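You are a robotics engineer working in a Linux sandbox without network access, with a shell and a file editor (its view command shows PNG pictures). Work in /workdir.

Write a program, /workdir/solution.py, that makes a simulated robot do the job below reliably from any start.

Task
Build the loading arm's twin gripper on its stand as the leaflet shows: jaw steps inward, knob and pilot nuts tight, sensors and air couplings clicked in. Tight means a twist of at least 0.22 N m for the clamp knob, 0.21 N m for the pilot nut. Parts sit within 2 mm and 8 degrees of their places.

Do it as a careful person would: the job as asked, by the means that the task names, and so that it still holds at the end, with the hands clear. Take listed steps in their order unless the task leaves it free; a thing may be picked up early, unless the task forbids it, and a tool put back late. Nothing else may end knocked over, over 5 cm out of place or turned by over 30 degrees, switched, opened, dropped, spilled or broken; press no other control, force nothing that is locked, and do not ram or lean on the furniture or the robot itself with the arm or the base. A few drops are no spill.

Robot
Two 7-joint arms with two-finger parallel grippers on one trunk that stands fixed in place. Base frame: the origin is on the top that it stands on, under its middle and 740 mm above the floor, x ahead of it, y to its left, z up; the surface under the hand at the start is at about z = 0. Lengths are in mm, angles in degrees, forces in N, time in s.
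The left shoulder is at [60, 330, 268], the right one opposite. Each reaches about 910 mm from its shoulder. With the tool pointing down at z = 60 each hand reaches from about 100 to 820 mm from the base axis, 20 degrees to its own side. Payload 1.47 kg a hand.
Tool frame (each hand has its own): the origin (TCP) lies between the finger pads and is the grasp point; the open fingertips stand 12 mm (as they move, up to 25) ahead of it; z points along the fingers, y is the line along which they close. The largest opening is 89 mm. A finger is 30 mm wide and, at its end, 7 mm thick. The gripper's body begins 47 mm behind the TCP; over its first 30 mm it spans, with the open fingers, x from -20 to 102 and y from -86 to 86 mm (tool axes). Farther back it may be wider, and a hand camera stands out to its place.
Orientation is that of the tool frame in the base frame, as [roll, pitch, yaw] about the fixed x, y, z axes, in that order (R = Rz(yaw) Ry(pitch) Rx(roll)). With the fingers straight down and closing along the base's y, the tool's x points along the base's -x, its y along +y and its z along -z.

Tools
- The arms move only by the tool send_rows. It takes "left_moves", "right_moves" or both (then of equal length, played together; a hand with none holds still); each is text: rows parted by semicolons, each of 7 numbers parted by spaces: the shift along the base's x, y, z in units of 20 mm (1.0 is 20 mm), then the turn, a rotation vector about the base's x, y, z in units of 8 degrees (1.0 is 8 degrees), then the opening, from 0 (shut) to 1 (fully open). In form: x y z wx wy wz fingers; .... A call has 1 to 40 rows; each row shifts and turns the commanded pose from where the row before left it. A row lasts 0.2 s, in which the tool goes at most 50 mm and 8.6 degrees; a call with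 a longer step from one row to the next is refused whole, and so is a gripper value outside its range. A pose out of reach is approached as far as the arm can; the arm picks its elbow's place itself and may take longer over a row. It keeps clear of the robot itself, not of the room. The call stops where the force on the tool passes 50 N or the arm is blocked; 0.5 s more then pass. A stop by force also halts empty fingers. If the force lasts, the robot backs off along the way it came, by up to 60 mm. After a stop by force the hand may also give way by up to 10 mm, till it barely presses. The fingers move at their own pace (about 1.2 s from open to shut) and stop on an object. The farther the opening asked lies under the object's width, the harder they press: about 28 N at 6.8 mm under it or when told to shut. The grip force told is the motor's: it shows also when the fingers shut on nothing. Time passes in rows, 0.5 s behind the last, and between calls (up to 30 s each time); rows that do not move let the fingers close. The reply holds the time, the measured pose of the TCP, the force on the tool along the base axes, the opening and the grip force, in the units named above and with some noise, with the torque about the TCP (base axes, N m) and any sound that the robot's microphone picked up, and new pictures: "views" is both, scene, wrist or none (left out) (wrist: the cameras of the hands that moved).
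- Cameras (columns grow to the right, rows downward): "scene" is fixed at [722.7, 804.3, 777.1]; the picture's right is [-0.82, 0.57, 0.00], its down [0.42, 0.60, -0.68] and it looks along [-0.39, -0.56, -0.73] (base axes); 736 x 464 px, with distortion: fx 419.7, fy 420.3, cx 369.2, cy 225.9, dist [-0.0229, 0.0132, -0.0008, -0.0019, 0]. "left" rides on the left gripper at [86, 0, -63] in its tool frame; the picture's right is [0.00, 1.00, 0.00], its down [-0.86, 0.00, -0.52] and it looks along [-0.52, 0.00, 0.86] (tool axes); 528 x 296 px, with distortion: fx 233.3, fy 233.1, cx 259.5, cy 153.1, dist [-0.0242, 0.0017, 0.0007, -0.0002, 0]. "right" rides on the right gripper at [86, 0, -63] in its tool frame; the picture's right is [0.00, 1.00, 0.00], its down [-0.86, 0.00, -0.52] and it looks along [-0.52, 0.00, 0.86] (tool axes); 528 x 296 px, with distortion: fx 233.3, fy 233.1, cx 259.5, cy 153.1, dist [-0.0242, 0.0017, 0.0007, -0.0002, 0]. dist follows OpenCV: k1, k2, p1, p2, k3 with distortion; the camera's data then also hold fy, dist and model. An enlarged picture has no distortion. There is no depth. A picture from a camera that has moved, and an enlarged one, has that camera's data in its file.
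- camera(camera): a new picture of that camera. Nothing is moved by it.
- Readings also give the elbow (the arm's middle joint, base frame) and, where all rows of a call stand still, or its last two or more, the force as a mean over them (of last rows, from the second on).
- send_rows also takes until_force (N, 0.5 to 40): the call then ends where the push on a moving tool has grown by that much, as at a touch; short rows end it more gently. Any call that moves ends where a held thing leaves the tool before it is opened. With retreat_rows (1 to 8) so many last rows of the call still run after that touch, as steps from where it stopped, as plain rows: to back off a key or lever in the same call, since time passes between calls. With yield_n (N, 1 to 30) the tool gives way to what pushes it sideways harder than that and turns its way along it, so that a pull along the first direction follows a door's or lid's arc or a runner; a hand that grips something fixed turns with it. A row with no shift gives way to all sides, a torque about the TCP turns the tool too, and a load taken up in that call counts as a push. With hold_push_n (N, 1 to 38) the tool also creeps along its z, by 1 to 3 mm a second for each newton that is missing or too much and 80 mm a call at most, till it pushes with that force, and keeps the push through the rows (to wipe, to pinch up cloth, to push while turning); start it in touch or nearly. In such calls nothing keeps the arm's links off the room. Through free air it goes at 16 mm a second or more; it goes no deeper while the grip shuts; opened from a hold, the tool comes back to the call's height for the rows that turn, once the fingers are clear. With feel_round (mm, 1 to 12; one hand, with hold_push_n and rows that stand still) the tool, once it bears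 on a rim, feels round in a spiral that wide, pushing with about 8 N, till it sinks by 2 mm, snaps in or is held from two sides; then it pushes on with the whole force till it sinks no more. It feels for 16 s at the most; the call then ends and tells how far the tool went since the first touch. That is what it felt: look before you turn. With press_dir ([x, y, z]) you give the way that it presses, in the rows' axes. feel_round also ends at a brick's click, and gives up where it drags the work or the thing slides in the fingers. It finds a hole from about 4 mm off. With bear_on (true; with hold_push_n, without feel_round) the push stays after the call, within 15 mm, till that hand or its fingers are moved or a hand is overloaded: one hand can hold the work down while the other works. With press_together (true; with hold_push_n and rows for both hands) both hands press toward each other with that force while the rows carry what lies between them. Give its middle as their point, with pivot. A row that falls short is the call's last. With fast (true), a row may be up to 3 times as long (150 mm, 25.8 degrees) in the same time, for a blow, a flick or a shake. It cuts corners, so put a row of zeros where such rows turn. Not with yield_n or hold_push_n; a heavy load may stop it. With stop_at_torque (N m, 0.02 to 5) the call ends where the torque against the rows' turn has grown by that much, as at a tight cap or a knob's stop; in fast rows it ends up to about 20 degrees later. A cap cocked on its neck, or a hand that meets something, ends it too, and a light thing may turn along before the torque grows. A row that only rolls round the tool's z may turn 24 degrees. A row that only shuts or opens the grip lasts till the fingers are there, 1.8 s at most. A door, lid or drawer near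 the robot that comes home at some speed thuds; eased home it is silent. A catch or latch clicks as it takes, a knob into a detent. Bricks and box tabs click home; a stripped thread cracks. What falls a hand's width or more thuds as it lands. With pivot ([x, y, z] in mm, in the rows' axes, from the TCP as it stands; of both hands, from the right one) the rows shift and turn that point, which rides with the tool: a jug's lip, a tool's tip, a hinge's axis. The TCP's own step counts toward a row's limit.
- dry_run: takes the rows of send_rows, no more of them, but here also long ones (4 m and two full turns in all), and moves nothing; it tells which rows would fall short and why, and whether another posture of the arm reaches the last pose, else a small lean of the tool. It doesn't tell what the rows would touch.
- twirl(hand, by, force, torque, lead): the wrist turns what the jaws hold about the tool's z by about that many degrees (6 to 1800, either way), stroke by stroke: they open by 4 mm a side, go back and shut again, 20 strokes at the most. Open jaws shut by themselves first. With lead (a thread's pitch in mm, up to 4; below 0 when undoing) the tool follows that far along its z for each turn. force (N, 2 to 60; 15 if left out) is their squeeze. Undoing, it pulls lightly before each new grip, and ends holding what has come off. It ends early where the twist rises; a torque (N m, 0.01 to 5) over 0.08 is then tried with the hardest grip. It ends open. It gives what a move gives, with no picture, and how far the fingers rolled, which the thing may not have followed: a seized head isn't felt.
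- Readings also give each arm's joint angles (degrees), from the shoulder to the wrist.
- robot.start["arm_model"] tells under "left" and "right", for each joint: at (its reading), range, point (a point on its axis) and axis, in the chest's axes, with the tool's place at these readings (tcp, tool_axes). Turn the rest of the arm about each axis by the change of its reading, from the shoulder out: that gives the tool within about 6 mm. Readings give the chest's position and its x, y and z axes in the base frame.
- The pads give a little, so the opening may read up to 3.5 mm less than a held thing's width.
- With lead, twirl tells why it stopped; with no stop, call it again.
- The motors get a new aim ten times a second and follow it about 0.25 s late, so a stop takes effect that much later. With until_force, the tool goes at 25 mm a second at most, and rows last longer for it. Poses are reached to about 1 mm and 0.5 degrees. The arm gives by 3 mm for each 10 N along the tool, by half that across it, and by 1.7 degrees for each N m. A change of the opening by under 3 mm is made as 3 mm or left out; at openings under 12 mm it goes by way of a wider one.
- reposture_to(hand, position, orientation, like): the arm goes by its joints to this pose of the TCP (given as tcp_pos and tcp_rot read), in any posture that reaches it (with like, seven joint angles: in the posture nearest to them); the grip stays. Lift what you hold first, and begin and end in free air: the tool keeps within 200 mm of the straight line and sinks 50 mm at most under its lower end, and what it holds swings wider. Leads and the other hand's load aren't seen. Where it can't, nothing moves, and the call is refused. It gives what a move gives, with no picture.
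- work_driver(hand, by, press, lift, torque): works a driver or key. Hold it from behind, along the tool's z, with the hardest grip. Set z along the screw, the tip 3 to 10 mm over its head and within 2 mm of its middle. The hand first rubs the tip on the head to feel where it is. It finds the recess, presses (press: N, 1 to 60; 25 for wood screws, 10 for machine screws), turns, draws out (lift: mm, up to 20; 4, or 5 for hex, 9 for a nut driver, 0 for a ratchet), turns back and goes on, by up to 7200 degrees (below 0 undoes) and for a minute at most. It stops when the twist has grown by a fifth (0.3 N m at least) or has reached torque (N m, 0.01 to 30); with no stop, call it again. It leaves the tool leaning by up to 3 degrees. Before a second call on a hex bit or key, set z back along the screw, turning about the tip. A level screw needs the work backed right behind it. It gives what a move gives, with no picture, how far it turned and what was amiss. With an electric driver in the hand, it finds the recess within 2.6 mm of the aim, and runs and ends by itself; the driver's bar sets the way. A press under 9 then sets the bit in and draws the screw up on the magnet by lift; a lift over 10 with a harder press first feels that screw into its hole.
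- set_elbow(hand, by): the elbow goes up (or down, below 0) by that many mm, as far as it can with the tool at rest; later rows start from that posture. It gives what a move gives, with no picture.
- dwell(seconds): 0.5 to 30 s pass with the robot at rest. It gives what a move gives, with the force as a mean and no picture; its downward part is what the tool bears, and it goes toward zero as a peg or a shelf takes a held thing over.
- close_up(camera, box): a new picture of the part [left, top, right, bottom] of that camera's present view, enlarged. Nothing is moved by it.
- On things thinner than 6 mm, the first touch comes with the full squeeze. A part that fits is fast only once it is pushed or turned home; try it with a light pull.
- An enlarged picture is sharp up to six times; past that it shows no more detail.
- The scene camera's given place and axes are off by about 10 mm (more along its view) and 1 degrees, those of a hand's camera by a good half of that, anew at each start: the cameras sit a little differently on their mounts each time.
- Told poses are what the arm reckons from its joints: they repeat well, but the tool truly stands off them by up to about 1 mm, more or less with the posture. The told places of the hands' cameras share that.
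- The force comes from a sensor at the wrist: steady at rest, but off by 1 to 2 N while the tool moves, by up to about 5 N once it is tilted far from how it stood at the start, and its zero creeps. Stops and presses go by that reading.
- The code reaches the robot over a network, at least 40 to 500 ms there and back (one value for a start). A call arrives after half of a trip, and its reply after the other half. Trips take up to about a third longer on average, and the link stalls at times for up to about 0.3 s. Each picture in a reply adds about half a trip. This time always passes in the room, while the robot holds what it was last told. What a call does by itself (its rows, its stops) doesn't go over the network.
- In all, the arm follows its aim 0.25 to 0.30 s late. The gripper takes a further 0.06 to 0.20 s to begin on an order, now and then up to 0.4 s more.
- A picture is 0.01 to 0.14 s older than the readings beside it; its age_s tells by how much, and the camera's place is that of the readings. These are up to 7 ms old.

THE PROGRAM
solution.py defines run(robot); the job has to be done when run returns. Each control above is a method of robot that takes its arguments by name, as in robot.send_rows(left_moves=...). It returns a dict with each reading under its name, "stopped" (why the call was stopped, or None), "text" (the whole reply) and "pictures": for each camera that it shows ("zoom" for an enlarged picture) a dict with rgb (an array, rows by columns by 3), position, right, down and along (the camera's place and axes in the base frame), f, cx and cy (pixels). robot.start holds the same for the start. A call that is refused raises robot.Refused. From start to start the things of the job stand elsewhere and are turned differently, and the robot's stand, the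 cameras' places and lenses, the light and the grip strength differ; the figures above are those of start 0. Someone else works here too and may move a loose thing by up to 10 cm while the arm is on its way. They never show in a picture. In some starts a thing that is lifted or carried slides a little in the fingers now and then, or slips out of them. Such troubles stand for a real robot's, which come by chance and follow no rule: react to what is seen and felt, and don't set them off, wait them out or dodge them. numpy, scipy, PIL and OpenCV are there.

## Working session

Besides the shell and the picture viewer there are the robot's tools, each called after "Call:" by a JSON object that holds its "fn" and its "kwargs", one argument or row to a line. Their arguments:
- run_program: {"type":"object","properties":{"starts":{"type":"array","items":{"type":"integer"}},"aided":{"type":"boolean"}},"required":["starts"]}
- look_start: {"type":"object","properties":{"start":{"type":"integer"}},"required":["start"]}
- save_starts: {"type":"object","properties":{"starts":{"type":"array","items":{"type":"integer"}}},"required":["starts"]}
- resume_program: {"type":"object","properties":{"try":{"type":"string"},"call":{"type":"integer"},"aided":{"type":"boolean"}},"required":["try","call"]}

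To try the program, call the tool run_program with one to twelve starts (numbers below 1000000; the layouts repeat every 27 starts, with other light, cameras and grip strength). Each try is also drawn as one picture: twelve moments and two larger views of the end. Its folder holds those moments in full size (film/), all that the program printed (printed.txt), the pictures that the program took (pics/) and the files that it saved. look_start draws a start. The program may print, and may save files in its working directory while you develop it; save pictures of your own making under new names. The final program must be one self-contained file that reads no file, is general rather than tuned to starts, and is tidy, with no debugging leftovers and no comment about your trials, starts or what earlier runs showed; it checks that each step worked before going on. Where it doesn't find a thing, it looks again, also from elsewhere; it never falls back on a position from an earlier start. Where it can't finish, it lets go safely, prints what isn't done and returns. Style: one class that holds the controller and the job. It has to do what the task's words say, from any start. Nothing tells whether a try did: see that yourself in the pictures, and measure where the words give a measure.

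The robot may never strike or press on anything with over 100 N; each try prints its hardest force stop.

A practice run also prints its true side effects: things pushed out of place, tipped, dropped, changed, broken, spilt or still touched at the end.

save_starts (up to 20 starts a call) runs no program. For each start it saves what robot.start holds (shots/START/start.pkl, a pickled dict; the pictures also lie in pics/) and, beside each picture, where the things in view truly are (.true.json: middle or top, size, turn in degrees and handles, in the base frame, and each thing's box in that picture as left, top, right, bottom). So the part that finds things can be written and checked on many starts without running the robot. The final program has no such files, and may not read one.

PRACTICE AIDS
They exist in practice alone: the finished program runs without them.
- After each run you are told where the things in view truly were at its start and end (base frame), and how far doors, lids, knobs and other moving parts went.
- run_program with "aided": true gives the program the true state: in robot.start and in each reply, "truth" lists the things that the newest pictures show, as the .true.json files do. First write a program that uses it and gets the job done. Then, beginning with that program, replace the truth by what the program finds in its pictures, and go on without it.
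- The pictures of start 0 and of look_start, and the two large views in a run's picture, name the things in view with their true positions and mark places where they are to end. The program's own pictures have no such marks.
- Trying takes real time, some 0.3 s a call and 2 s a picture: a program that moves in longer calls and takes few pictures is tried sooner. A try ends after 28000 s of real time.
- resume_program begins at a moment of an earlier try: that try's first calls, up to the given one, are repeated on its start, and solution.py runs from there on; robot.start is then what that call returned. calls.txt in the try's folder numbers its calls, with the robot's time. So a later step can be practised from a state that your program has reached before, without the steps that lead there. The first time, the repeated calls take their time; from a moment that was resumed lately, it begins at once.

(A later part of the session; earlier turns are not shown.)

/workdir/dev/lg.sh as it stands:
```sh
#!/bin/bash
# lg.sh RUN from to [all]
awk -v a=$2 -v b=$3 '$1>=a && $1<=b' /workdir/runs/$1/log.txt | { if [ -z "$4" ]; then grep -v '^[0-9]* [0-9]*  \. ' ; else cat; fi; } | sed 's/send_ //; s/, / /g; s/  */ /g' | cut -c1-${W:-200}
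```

View /workdir/v/a.png

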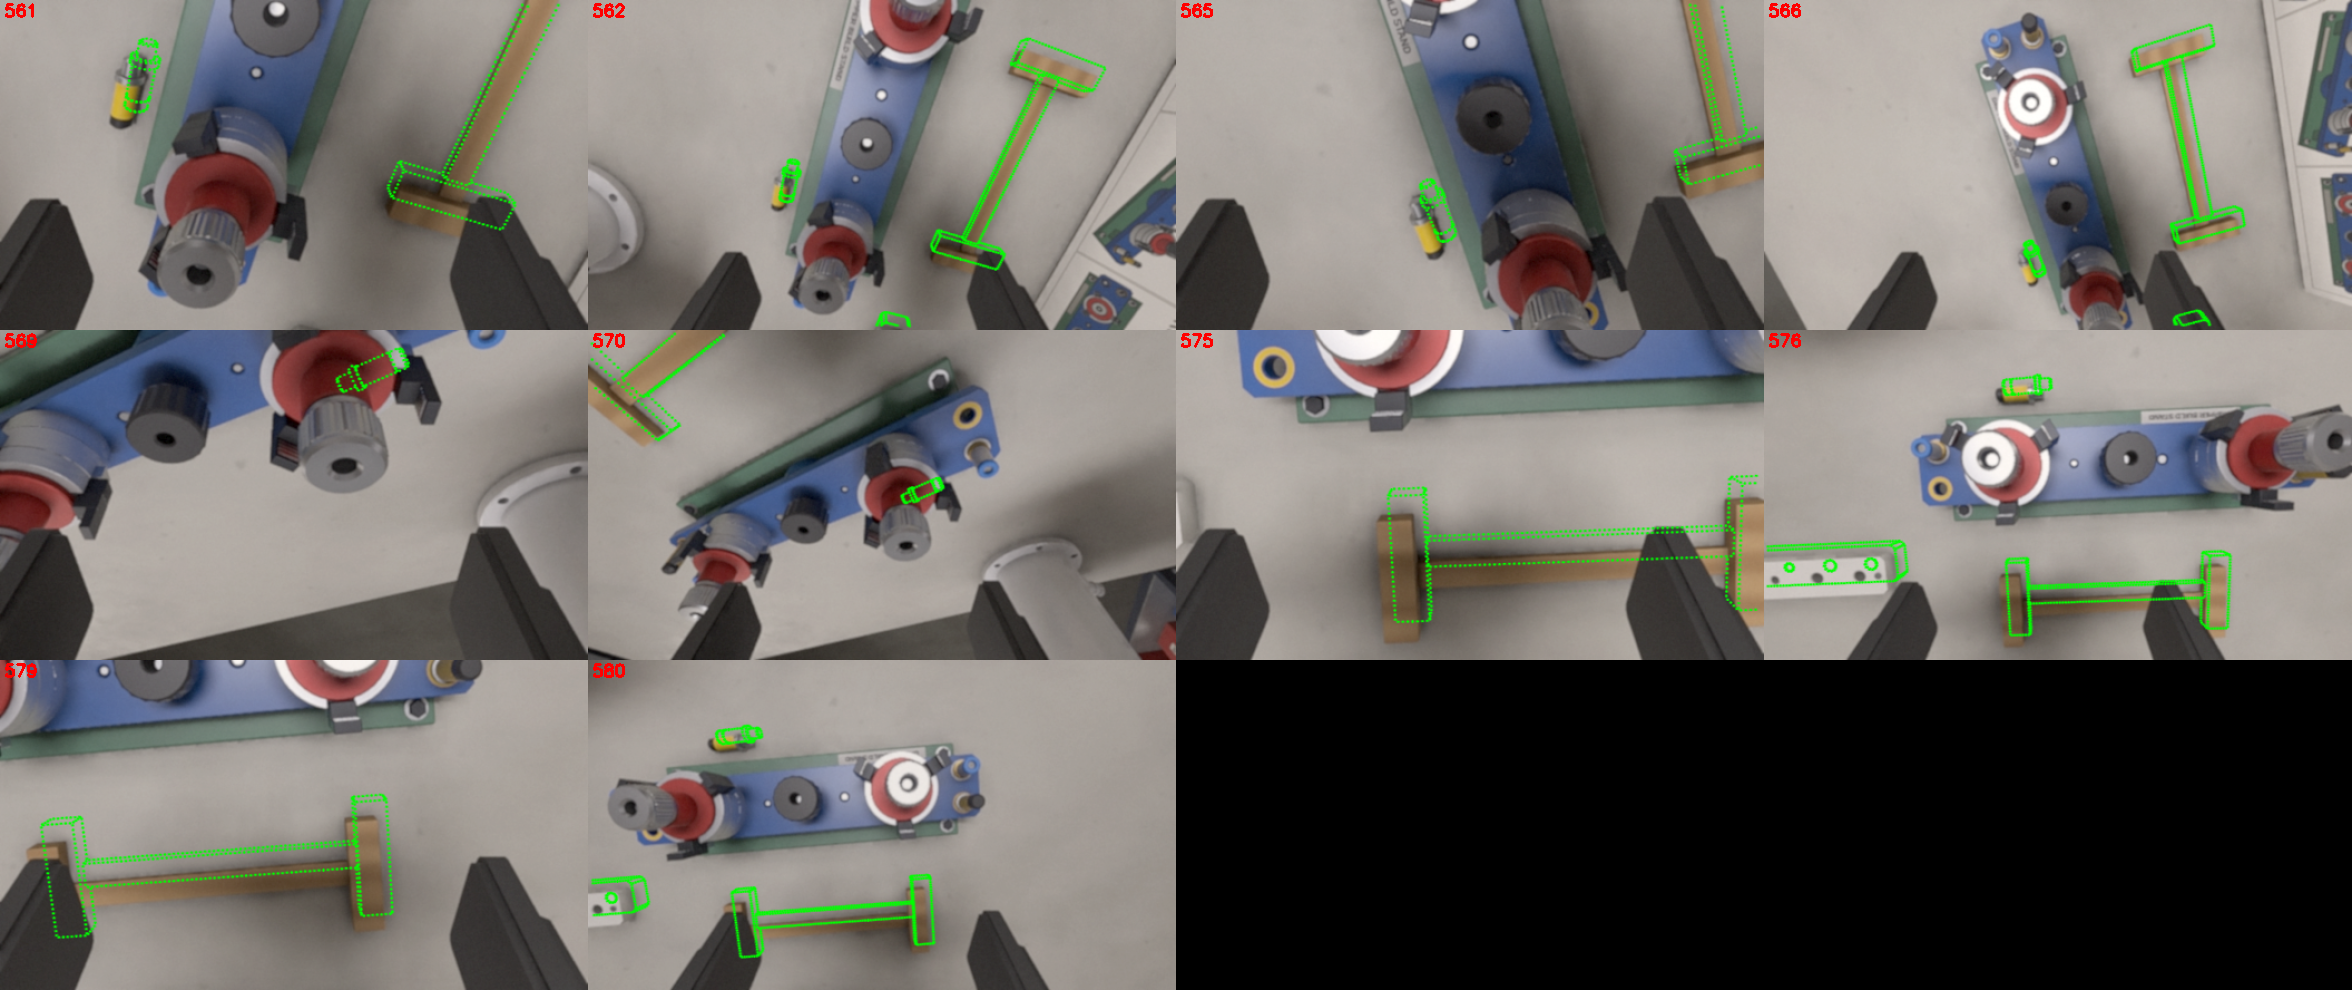

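```bash
cd /workdir; cat src/d_vision.py | sed -n 1,121p; W=200 dev/lg.sh 022_start108 684 750 all | grep -v "set_e\|NOWAY" | cut -c1-190 | head -60
```

```text
# ---------------------------------------------------------------- seeing

def pixels(view, points):
    """Where points, given in the camera's frame, show in its picture."""
    depth = np.maximum(points[..., 2:], 1.0)
    return view['centre'] + view['f'] * points[..., :2] / depth


def camera_pose(picture):
    axes = np.c_[picture['right'], picture['down'], picture['along']]
    return pose_of(picture['position'], Rotation.from_matrix(axes).as_matrix())


def view_of(picture, pose, fingers):
    """A picture made ready for matching, with its camera's pose and the shapes in front of it."""
    raw = picture['rgb'].astype(np.float32)
    image = cv2.GaussianBlur(raw, (0, 0), 0.9)
    return dict(image=image, grain=1.0 + np.median(np.abs(raw - image)), f=picture['f'],
                centre=np.array([picture['cx'], picture['cy']]), pose=pose, fingers=fingers)


def on_plane(view, spots, height):
    """The points at a height over the bench that pixels show."""
    flat = (np.asarray(spots) - view['centre']) / view['f']
    rays = flat @ view['pose'][:3, :2].T + view['pose'][:3, 2]
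    return view['pose'][:3, 3] + rays * (height - view['pose'][2, 3]) / np.minimum(rays[..., 2:], -1e-3)


def nearest_edges(view, spots, normals, reach):
    """For each spot the way along its normal to the likeliest edge, and how clear that edge is."""
    steps = np.arange(-reach - 1, reach + 1.01, 0.5)
    grid = (spots[:, None] + steps[:, None] * normals[:, None]).astype(np.float32)
    profile = cv2.remap(view['image'], grid[..., 0], grid[..., 1], cv2.INTER_LINEAR,
                        borderMode=cv2.BORDER_REPLICATE)
    slope = np.linalg.norm(profile[:, 2:] - profile[:, :-2], axis=2)
    before, peak, after, steps = slope[:, :-2], slope[:, 1:-1], slope[:, 2:], steps[2:-2]
    contrast = (peak / (0.05 * profile[:, 2:-2].mean(2) + view['grain'])) ** 2
    clarity = np.where((peak >= before) & (peak > after), contrast / (contrast + 1), 0)
    best = np.arange(len(spots)), np.argmax(clarity * np.exp(-1.5 * (steps / reach) ** 2), 1)
    bend = np.minimum(before[best] - 2 * peak[best] + after[best], -1e-6)
    return steps[best[1]] + np.clip(0.25 * (before[best] - after[best]) / bend, -0.5, 0.5), clarity[best]


def seen_edges(view, solids, pose, camera, blockers):
    """The edge points of a model that show in a view, with their directions, in the model's frame."""
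    to_camera = inverse(camera) @ pose
    size = max(np.max(s['high'] - s['low']) for s in solids)
    spacing = np.clip(4 * np.linalg.norm(to_camera[:3, 3]) / view['f'], max(1.0, size / 120), 3.0)
    points, directions = edge_points(solids, inverse(to_camera)[:3, 3], spacing)
    local = place(to_camera, points)
    spots = pixels(view, local)
    keep = (local[:, 2] > 20) & (spots > 3).all(1) & (spots < np.array(view['image'].shape[1::-1]) - 4).all(1)
    keep &= np.abs((unit(local) * (directions @ to_camera[:3, :3].T)).sum(1)) < 0.97
    keep[keep] = ~hidden_by(blockers, place(pose, points[keep]), camera[:3, 3])
    return points[keep], directions[keep]


def level_edges(view, solids, pose, blockers):
    """How many mm of a model's edges are found that run across a picture, and so tell its height."""
    points, directions = seen_edges(view, solids, pose, view['pose'], blockers)
    if len(points) < 12:
        return 0.0
    to_camera = inverse(view['pose']) @ pose
    spots, scale = pixels(view, place(to_camera, points)), view['f'] / np.median(place(to_camera, points)[:, 2])
    steps = 10 * (pixels(view, place(to_camera, points + 0.1 * directions)) - spots) / scale
    miss, clarity = nearest_edges(view, spots, unit(steps)[:, ::-1] * [-1, 1], max(2.0, 0.7 * scale))
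    found = clarity * np.exp(-(miss / max(1.3, 0.4 * scale)) ** 2)
    return (found - 0.1) @ (steps[:, 0] * unit(steps)[:, 0])


def fit_edges(sights, spread, reaches):
    """Finds the unknowns that lay models' edges on the pictures' edges.

    A sight is (view, solids, blockers, poses), where poses(unknowns) gives the model's and the
    camera's pose. The unknowns start at zero and are expected within spread; reaches lists, round
    by round, how far from the model an edge is sought. Returns the unknowns and, for each sight,
    the share of its edge points that lie on a clear edge.
    """
    spread = np.asarray(spread, float)
    free, unknowns = np.flatnonzero(spread > 0), np.zeros(len(spread))
    edges, shares = {}, np.zeros(len(sights))
    for round_, reach in enumerate(reaches):
        slopes, misses = [np.diag(3 / spread[free])], [-3 * unknowns[free] / spread[free]]
        for i, (view, solids, blockers, poses) in enumerate(sights):
            pose, camera = poses(unknowns)
            if round_ % 4 == 0:
                edges[i] = seen_edges(view, solids, pose, camera, blockers)
            points, directions = edges[i]
            if len(points) < 12:
                shares[i] = 0
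                continue
            local = place(inverse(camera) @ pose, points)
            spots = pixels(view, local)
            tangents = unit(pixels(view, place(inverse(camera) @ pose, points + 0.1 * directions)) - spots)
            normals = tangents[:, ::-1] * [-1, 1]
            scale = view['f'] / np.median(local[:, 2])
            window = max(2.0, reach * scale)
            miss, clarity = nearest_edges(view, spots, normals, window)
            weight = np.sqrt(clarity / (1 + (miss / (0.35 * window)) ** 2))
            slope = np.empty((len(points), len(free)))
            for column, j in enumerate(free):
                pose, camera = poses(unknowns + 0.01 * (np.arange(len(spread)) == j))
                moved = pixels(view, place(inverse(camera) @ pose, points))
                slope[:, column] = ((moved - spots) * normals).sum(1) / 0.01
            slopes.append(slope * weight[:, None])
            misses.append(miss * weight)
            shares[i] = np.mean(clarity * np.exp(-(miss / max(1.3, 0.4 * scale)) ** 2))
        if len(free):
            unknowns[free] += np.linalg.lstsq(np.vstack(slopes), np.concatenate(misses), rcond=None)[0]
    return unknowns, shares


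def fit_pose(views, solids, pose, spread, reaches, blockers=NOTHING):
    """A model's pose fitted to views, each of which may be a little off, and the share of its edges that are found."""
    sights = [(view, solids, np.vstack([view['fingers'], blockers]),
               lambda change, view=view, i=i: (nudged(pose, change[:6]), view['pose'] @ frame(*change[6 + 2 * i:][:2])))
              for i, view in enumerate(views)]
    change, shares = fit_edges(sights, [*spread] + [0.5 * (len(views) > 1)] * 2 * len(views), reaches)
    return nudged(pose, change), shares.mean()


684 1978 . 5 [521.4 489.7 80.1] F [-0.4 -0.8 -0.7] w 22.4 J3 -21 J7 139 E51 
685 1980 . 11 {'until_force': 7} [520.7 489.8 26. ] F [-0.5 -0.9 -1.0] w 22.4 J3 -20 J7 141 E54 
686 1982 . 1 [520.7 489.8 26. ] F [-0.8 -0.7 -0.4] w 12.8 J3 -20 J7 141 E54 
687 1984 . 9 [521. 490.2 94.3] F [-0.2 -0.8 -1.1] w 12.8 J3 -22 J7 138 E52 
689 1992 . 30 [305. 378. 136.7] F [-0.7 0.5 -0.4] w 12.8 J3 -30 J7 108 E106 
691 1999 . 30 [277.7 206.8 137.2] F [-0.6 -0.1 -1.1] w 12.8 J3 -12 J7 38 E41 
692 2006 . 30 [290. 70.5 105.9] F [-0.5 -0.3 -0.9] w 12.8 J3 -16 J7 0 E15 
693 2006 HELD [0. 0.1 0. ] [-0. 0. -0.] 0.36
693 2006 STAND [0.14 0.53 1.04] 0.02
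694 2008 . 2 [290.5 69.8 93. ] F [1.3 -2.6 3.7] w 12.8 J3 -16 J7 -1 E17 
694 2008 SEAT [289.1 71.5 74.6] lean 30
695 2012 . 13 {'until_force': 8} [288.2 72.2 72.5] F [0.9 -0.5 1.9] w 12.8 J3 -16 J7 -1 E19 
696 2013 . 4 [288.3 72.9 69.5] F [0.4 -1.6 1.7] w 12.8 J3 -15 J7 -1 E19 
697 2014 . 4 [288.5 71.9 65.9] F [0.8 0.0 4.5] w 12.8 J3 -15 J7 -1 E20 
698 2016 . 4 [289.1 71.1 65.8] F [1.2 0.9 12.5] w 12.8 J3 -18 J7 -2 E23 
699 2017 . 4 [289.1 71.1 65.7] F [0.7 -0.3 19.9] w 12.8 J3 -18 J7 -2 E23 
700 2019 . 4 [289.1 71.2 65.7] F [1.2 -2.6 26.2] w 12.8 J3 -18 J7 -2 E23 
701 2020 . 4 [288.9 71.3 65.7] F [3.0 -2.5 34.3] w 12.8 J3 -18 J7 -2 E22 
702 2022 . 4 [288.9 71.4 65.7] F [1.8 -5.1 41.3] w 12.8 J3 -18 J7 -2 E23 
703 2022 . 2 [288.7 71.5 66.1] F [1.4 -2.0 3.5] w 12.8 J3 -18 J7 -2 E23 
703 2022 LOSE ('sensor' 'has not clicked in') [146. 34. 66.]
703 2022 PRINT Setback: the sensor has not clicked in.
704 2024 . 1 [288.7 71.4 66.2] F [-0.6 -1.0 0.0] w 20.4 J3 -17 J7 -2 E23 
705 2026 . 8 [287.6 73.3 163.4] F [-0.3 -0.4 -1.1] w 20.4 J3 -17 J7 0 E7 
705 2026 STEP 19 sensor real 4421 cpu 238
707 2031 . 10 [280.4 75.1 141. ] F [-1.2 -0.2 -0.9] w 23.6 J3 -13 J7 75 E9 
708 2033 . 10 [275.2 75.1 122.6] F [-0.4 0.1 -1.0] w 23.6 J3 -7 J7 142 E11 
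709 2033 STAND [-0.01 -0.71 0.6 ] 0.13
709 2033 CHECK sensor None
709 2033 REGAIN False
711 2038 . 13 [270.2 50.3 185.6] F [-0.4 -0.2 -0.9] w 88.8 J3 -19 J7 57 E35 
712 2042 . 13 [263.7 28. 242.3] F [-0.6 0.0 -1.1] w 88.8 J3 -28 J7 -22 E54 
717 2047 . 16 [363.6 76.4 240.9] F [-0.8 0.2 -1.0] w 88.8 J3 -24 J7 57 E35 
721 2050 . 12 [210.8 118.5 280.3] F [-0.5 0.3 -1.0] w 88.8 J3 -15 J7 20 E120 
723 2050 SEARCH left 112 from 709 cpu 2 {'rack': 1 'rest': 1 'sensor': 1}
723 2050 sensor[141 73 8] y-90 t93 e0.72 c0.86? <T 1 t93>
725 2054 . 6 [314. 70.3 108.4] F [-0.7 -0.6 -0.6] w 88.8 J3 -57 J7 -16 E68 
729 2060 . 14 [317.5 58.9 180.6] F [-0.4 0.1 -0.8] w 88.8 J3 -27 J7 47 E47 
731 2064 . 14 [320.6 50.2 110.9] F [-0.6 -0.3 -0.4] w 88.8 J3 -21 J7 99 E17 
734 2068 . 13 [318.9 48.5 140.7] F [-0.6 0.1 -1.0] w 88.8 J3 -26 J7 40 E36 
736 2072 . 13 [318.2 47.9 140.7] F [-0.8 -0.1 -1.3] w 88.8 J3 -32 J7 -34 E43 
738 2076 . 12 [316.5 46.5 111.2] F [-0.3 -0.1 -0.9] w 88.8 J3 -37 J7 -88 E34 
740 2077 STUDY from 723 cpu 3 sensor[141 73 8] y-90 t93 e0.72 c0.86? <T 1 t93> => sensor[141 73 8] y-90 t93 e0.69 c0.81 <T 1 t93>
742 2085 . 9 [321.2 42.6 99.1] F [-0.6 -0.1 -1.0] w 88.8 J3 -34 J7 -41 E13 
744 2088 . 9 [327.4 39.4 89.1] F [-0.3 0.2 -1.0] w 88.8 J3 -32 J7 0 E4 
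746 2089 INSPECT sensor[141 73 8] y-90 t93 e0.69 c0.81 <T 1 t93> -> sensor[142 72 8] y-89 t93 e0.73 c0.86 <T 2 t93>
746 2089 GRASP left sensor move cost 123 lean 3 open 23 w13 [326.3 40. 28. ]
747 2091 . 5 [326.2 39.9 82.3] F [-0.4 -0.3 -0.9] w 22.8 J3 -32 J7 1 E5 
748 2094 . 11 {'until_force': 7} [326.2 39.7 28.2] F [-0.4 -0.2 -0.7] w 22.8 J3 -28 J7 -5 E30 
749 2095 . 1 [326.1 39.8 28.1] F [-0.3 0.0 -1.0] w 12.8 J3 -28 J7 -5 E30 
750 2098 . 9 [330.2 40.8 96.3] F [-0.7 -0.2 -0.9] w 0.0 J3 -30 J7 1 E1 ['stopped in row 9 (left hand): the held thing left the tool; the commanded pose is now the measured one']
750 2098 LOSE ('sensor' 'slipped out of the fingers') [138. 85. 96.]
750 2098 PRINT Setback: the sensor slipped out of the fingers.
```

```bash
cd /workdir; sed -n 1,96p src/b_models.py; cat dev/t35.py
```

```text
# ---------------------------------------------------------------- the things of the job

BAR_SEAT = 28.0             # heights over the bench, on the stand
BAR_TOP = 40.0
RODS = (-85.0, 85.0)
SLOTS = (90.0, 210.0, 330.0)
SOCKET_X, SOCKET_Y = 146.0, 15.0
RACK_TOP = 15.5
RACK_HOLES = {'sensor': (-60.0, -20.0), 'coupling': (20.0, 60.0)}


def polar(radius, angle):
    return radius * np.cos(np.radians(angle)), radius * np.sin(np.radians(angle))


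def stand_model():
    solids = [block(-149.6, 149.6, -47.7, 47.7, 0, 10, 'green'), post(30, 10, 27.4, 'blue'),
              post(4, 28, 56, 'grey', chamfer=1), block(-120.3, -29.9, -45.8, -34.4, 10, 10.1, 'white'),
              post(4, 28, 39, 'grey', -36, chamfer=1), post(3, 28, 39, 'grey', 36, chamfer=1)]
    for side in (frame(), frame(yaw=180)):
        solids += [block(29, 140, -8, 8, 10, 27.7, 'green', side),
                   block(106.2, 129.8, -23.8, 23.8, 10, 27.7, 'green', side)]
    return solids


def bar_model():
    solids = [block(-161.8, 161.8, -28.9, 28.9, 0, 11.9, 'blue', corner=5),
              hole(4.3, 0, 11.9), hole(4.2, 0, 11.9, -36), hole(3.2, 0, 11.9, 36)]
    for rod in RODS:
        solids.append(post(4, 11.9, 85.8, 'grey', rod, chamfer=1))
        solids += [post(2.7, 11.9, 17.4, 'grey', rod + x, y, 0.8) for x, y in (polar(20, a) for a in SLOTS)]
    for x in (-SOCKET_X, SOCKET_X):
        solids += [post(9.6, 11.9, 12, 'yellow', x, SOCKET_Y), hole(5.25, 0, 12, x, SOCKET_Y),
                   post(9.6, 11.9, 12, 'white', x, -SOCKET_Y), hole(3.75, 0, 12, x, -SOCKET_Y)]
    return solids


def body_model():
    solids = [lathe([(29, 0), (29, 12), (29, 25.4)], 'grey')]
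    land = [polar(29, a) for a in np.linspace(-47, 47, 14)] + [polar(13.2, 30.5), polar(13.2, -30.5)]
    for angle in SLOTS:
        solids += [prism(land, 25.4, 35.6, 'grey', frame(yaw=angle + 60)),
                   block(27.5, 34, -5.8, 5.8, 17.6, 25.4, 'grey', frame(yaw=angle)),
                   post(2.45, 25.4, 33.6, 'grey', *polar(18.55, angle), 0.8)]
    return solids + [hole(11, 12, 25.4, chamfer=0), hole(4.4, 0, 12)]


def rack_model():
    holes = [hole(radius, 3, RACK_TOP, x, chamfer=0.5)
             for kind, radius in (('sensor', 5.2), ('coupling', 3.65)) for x in RACK_HOLES[kind]]
    return [block(-85, 85, -18, 18, 0, RACK_TOP, 'white', corner=4)] + holes


MODELS = {
    'stand': stand_model(),
    'rack': rack_model(),
    'rest': [block(-110, -90, -38, 38, 0, 12, 'wood'), block(90, 110, -38, 38, 0, 12, 'wood'),
             block(-90, 90, -8, 8, 0, 6, 'wood')],
    'bar': bar_model(),
    'knob': [post(10, 0, 10, 'grey'), post(17.6, 10, 32, 'black', chamfer=1), hole(4.3, 0, 32, chamfer=1.2)],
    'body': body_model(),
    'piston': [lathe([(9.8, 0), (10.4, 0.6), (10.4, 21.6), (9.8, 22.2)], 'yellow'),
               post(7.9, 22.2, 44.9, 'yellow', chamfer=0.7), hole(4.4, 0, 44.9)],
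    'jaw': [block(-13, 12.9, -5.9, 5.9, 0, 9.6, 'black'), block(0.2, 12.9, -5.9, 5.9, 9.6, 17.8, 'black'),
            block(7.4, 12.9, -5.9, 5.9, 17.8, 28.8, 'black'), hole(2.75, 0, 9.6, -6.6, chamfer=0.6)],
    'cover': [post(24, 0, 4.6, 'red', chamfer=0.75), post(13, 4.6, 23.8, 'red', chamfer=0.75),
              hole(8.3, 0, 23.8)],
    'nut': [lathe([(11.7, 0), (12.5, 0.8), (12.5, 4.1)], 'grey'),
            lathe([(12.6, 4.3), (14.2, 6.1), (14.2, 19.3), (14, 20.5), (12.5, 22)], 'grey'),
            lathe([(5.7, 0), (4.3, 1.4), (4.3, 20.5), (5.8, 22)], None)],
    'coupling': [lathe([(2.7, 0), (3.4, 0.8), (3.4, 10)], 'yellow'), post(8, 10, 15, 'yellow'),
                 post(6.5, 15, 34, 'white'), post(7, 34, 38, 'blue', chamfer=0.8)],
    'sensor': [lathe([(4.1, 0), (4.9, 0.8), (4.9, 9.9)], 'grey'), post(8, 9.9, 13.9, 'grey'),
               post(6.5, 13.9, 35.9, 'yellow'), post(6.5, 35.9, 43.7, 'black', chamfer=1.5)],
}

# How many of each loose part there are, and the ways (roll, pitch) in which it can lie, the usual one first.
COUNTS = {'knob': 1, 'body': 2, 'piston': 2, 'jaw': 6, 'cover': 2, 'nut': 2, 'coupling': 2, 'sensor': 2}
RESTING = {
    'bar': [(0, 0)],
    'knob': [(0, 0), (0, 180), (0, 90)],
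    'body': [(0, 0), (0, 180), (90, 0)],
    'piston': [(0, 0), (0, 90), (0, 180)],
    'jaw': [(0, 0), (90, 0), (-90, 0), (0, 90), (0, -136.7)],
    'cover': [(0, 0), (0, 180), (0, 120)],
    'nut': [(0, 0), (0, 90), (0, 180)],
    'coupling': [(0, 93.5), (0, 180)],
    'sensor': [(0, 93), (0, 180)],
}
# Ways in which a part can be let go so that it settles on its base.
TILTED = {'jaw': [(0, 18), (0, -22), (0, -40)], 'cover': [(0, 20), (0, 40)], 'body': [(20, 0)], 'knob': [(0, 12)]}
CORNERS = {kind: np.vstack([place(solid['pose'], solid['corners']) for solid in solids if solid['colour']])
           for kind, solids in MODELS.items()}
MIDDLES = {kind: np.array([0, 0, corners[:, 2].max() / 2]) for kind, corners in CORNERS.items()}


# regain checks
from st import *
import lib
ims=[]
for run in sorted(glob.glob('runs/01[89]*')):
    name=run[5:];L=[l.split() for l in open(run+'/log.txt') if l[0].isdigit()];L=[w for w in L if len(w)>2 and w[2] in('CHECK','STEP','REGAIN','PRINT','GRASP','SEARCH')]
    for i,w in enumerate(L):
        if w[2]=='CHECK' and L[i-1][2]=='STEP':
            n=int(w[0]);B=Fake(name,n);v=wl(name,n);B.look=lambda *a,**k:v;kind=w[3];B.kind=kind
            done=[s for k,s in B.built if k==kind];seat=[s for k,s in STEPS if k==kind][len(done)]
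            rec=[];f0=lib.fit_pose
            def spy(*a,**k):
                r=f0(*a,**k)
                if a[1] is MODELS[kind]: rec.append(r)
                return r
            lib.fit_pose=spy;h=B.seen_height(kind,seat);lib.fit_pose=f0
            ev=with_evidence(v,(B.stand@seat)[:3,3],B.fixtures())
            best=max(rec,key=lambda r:r[1])
            print(len(ims),name[9:],n,kind,w[4][:4],h and round(h,1),'shares',np.round([r[1] for r in rec],2),'col %.2f'%colour_match(ev,kind,best[0]),'|',' '.join((L+[[]]*3)[i+2][2:9]))
            im=crop(v,place(B.stand@seat,MIDDLES[kind]),[dict(kind=kind,pose=best[0])],170,45);cv2.putText(im,str(len(ims)),(2,14),0,.5,(0,0,255),2);ims.append(im)
sheet(ims,8)
```

```bash
cd /workdir; ls; wc -l src/*
```

```text
build.py
cal0.npy
dev
kin0.py
lay.py
lib.py
meas1.py
meas2.py
meas3.py
mk.sh
mont.py
ortho.py
pics
py
runs
shots
solution.py
src
src_012
src_015
src_019
src_020
src_022
start0
t.py
t2.py
v
   234 src/a_geometry.py
   161 src/b_models.py
   211 src/c_arm.py
   121 src/d_vision.py
   464 src/e_detect.py
   198 src/f_plan.py
   941 src/m_controller.py
  2330 total
```

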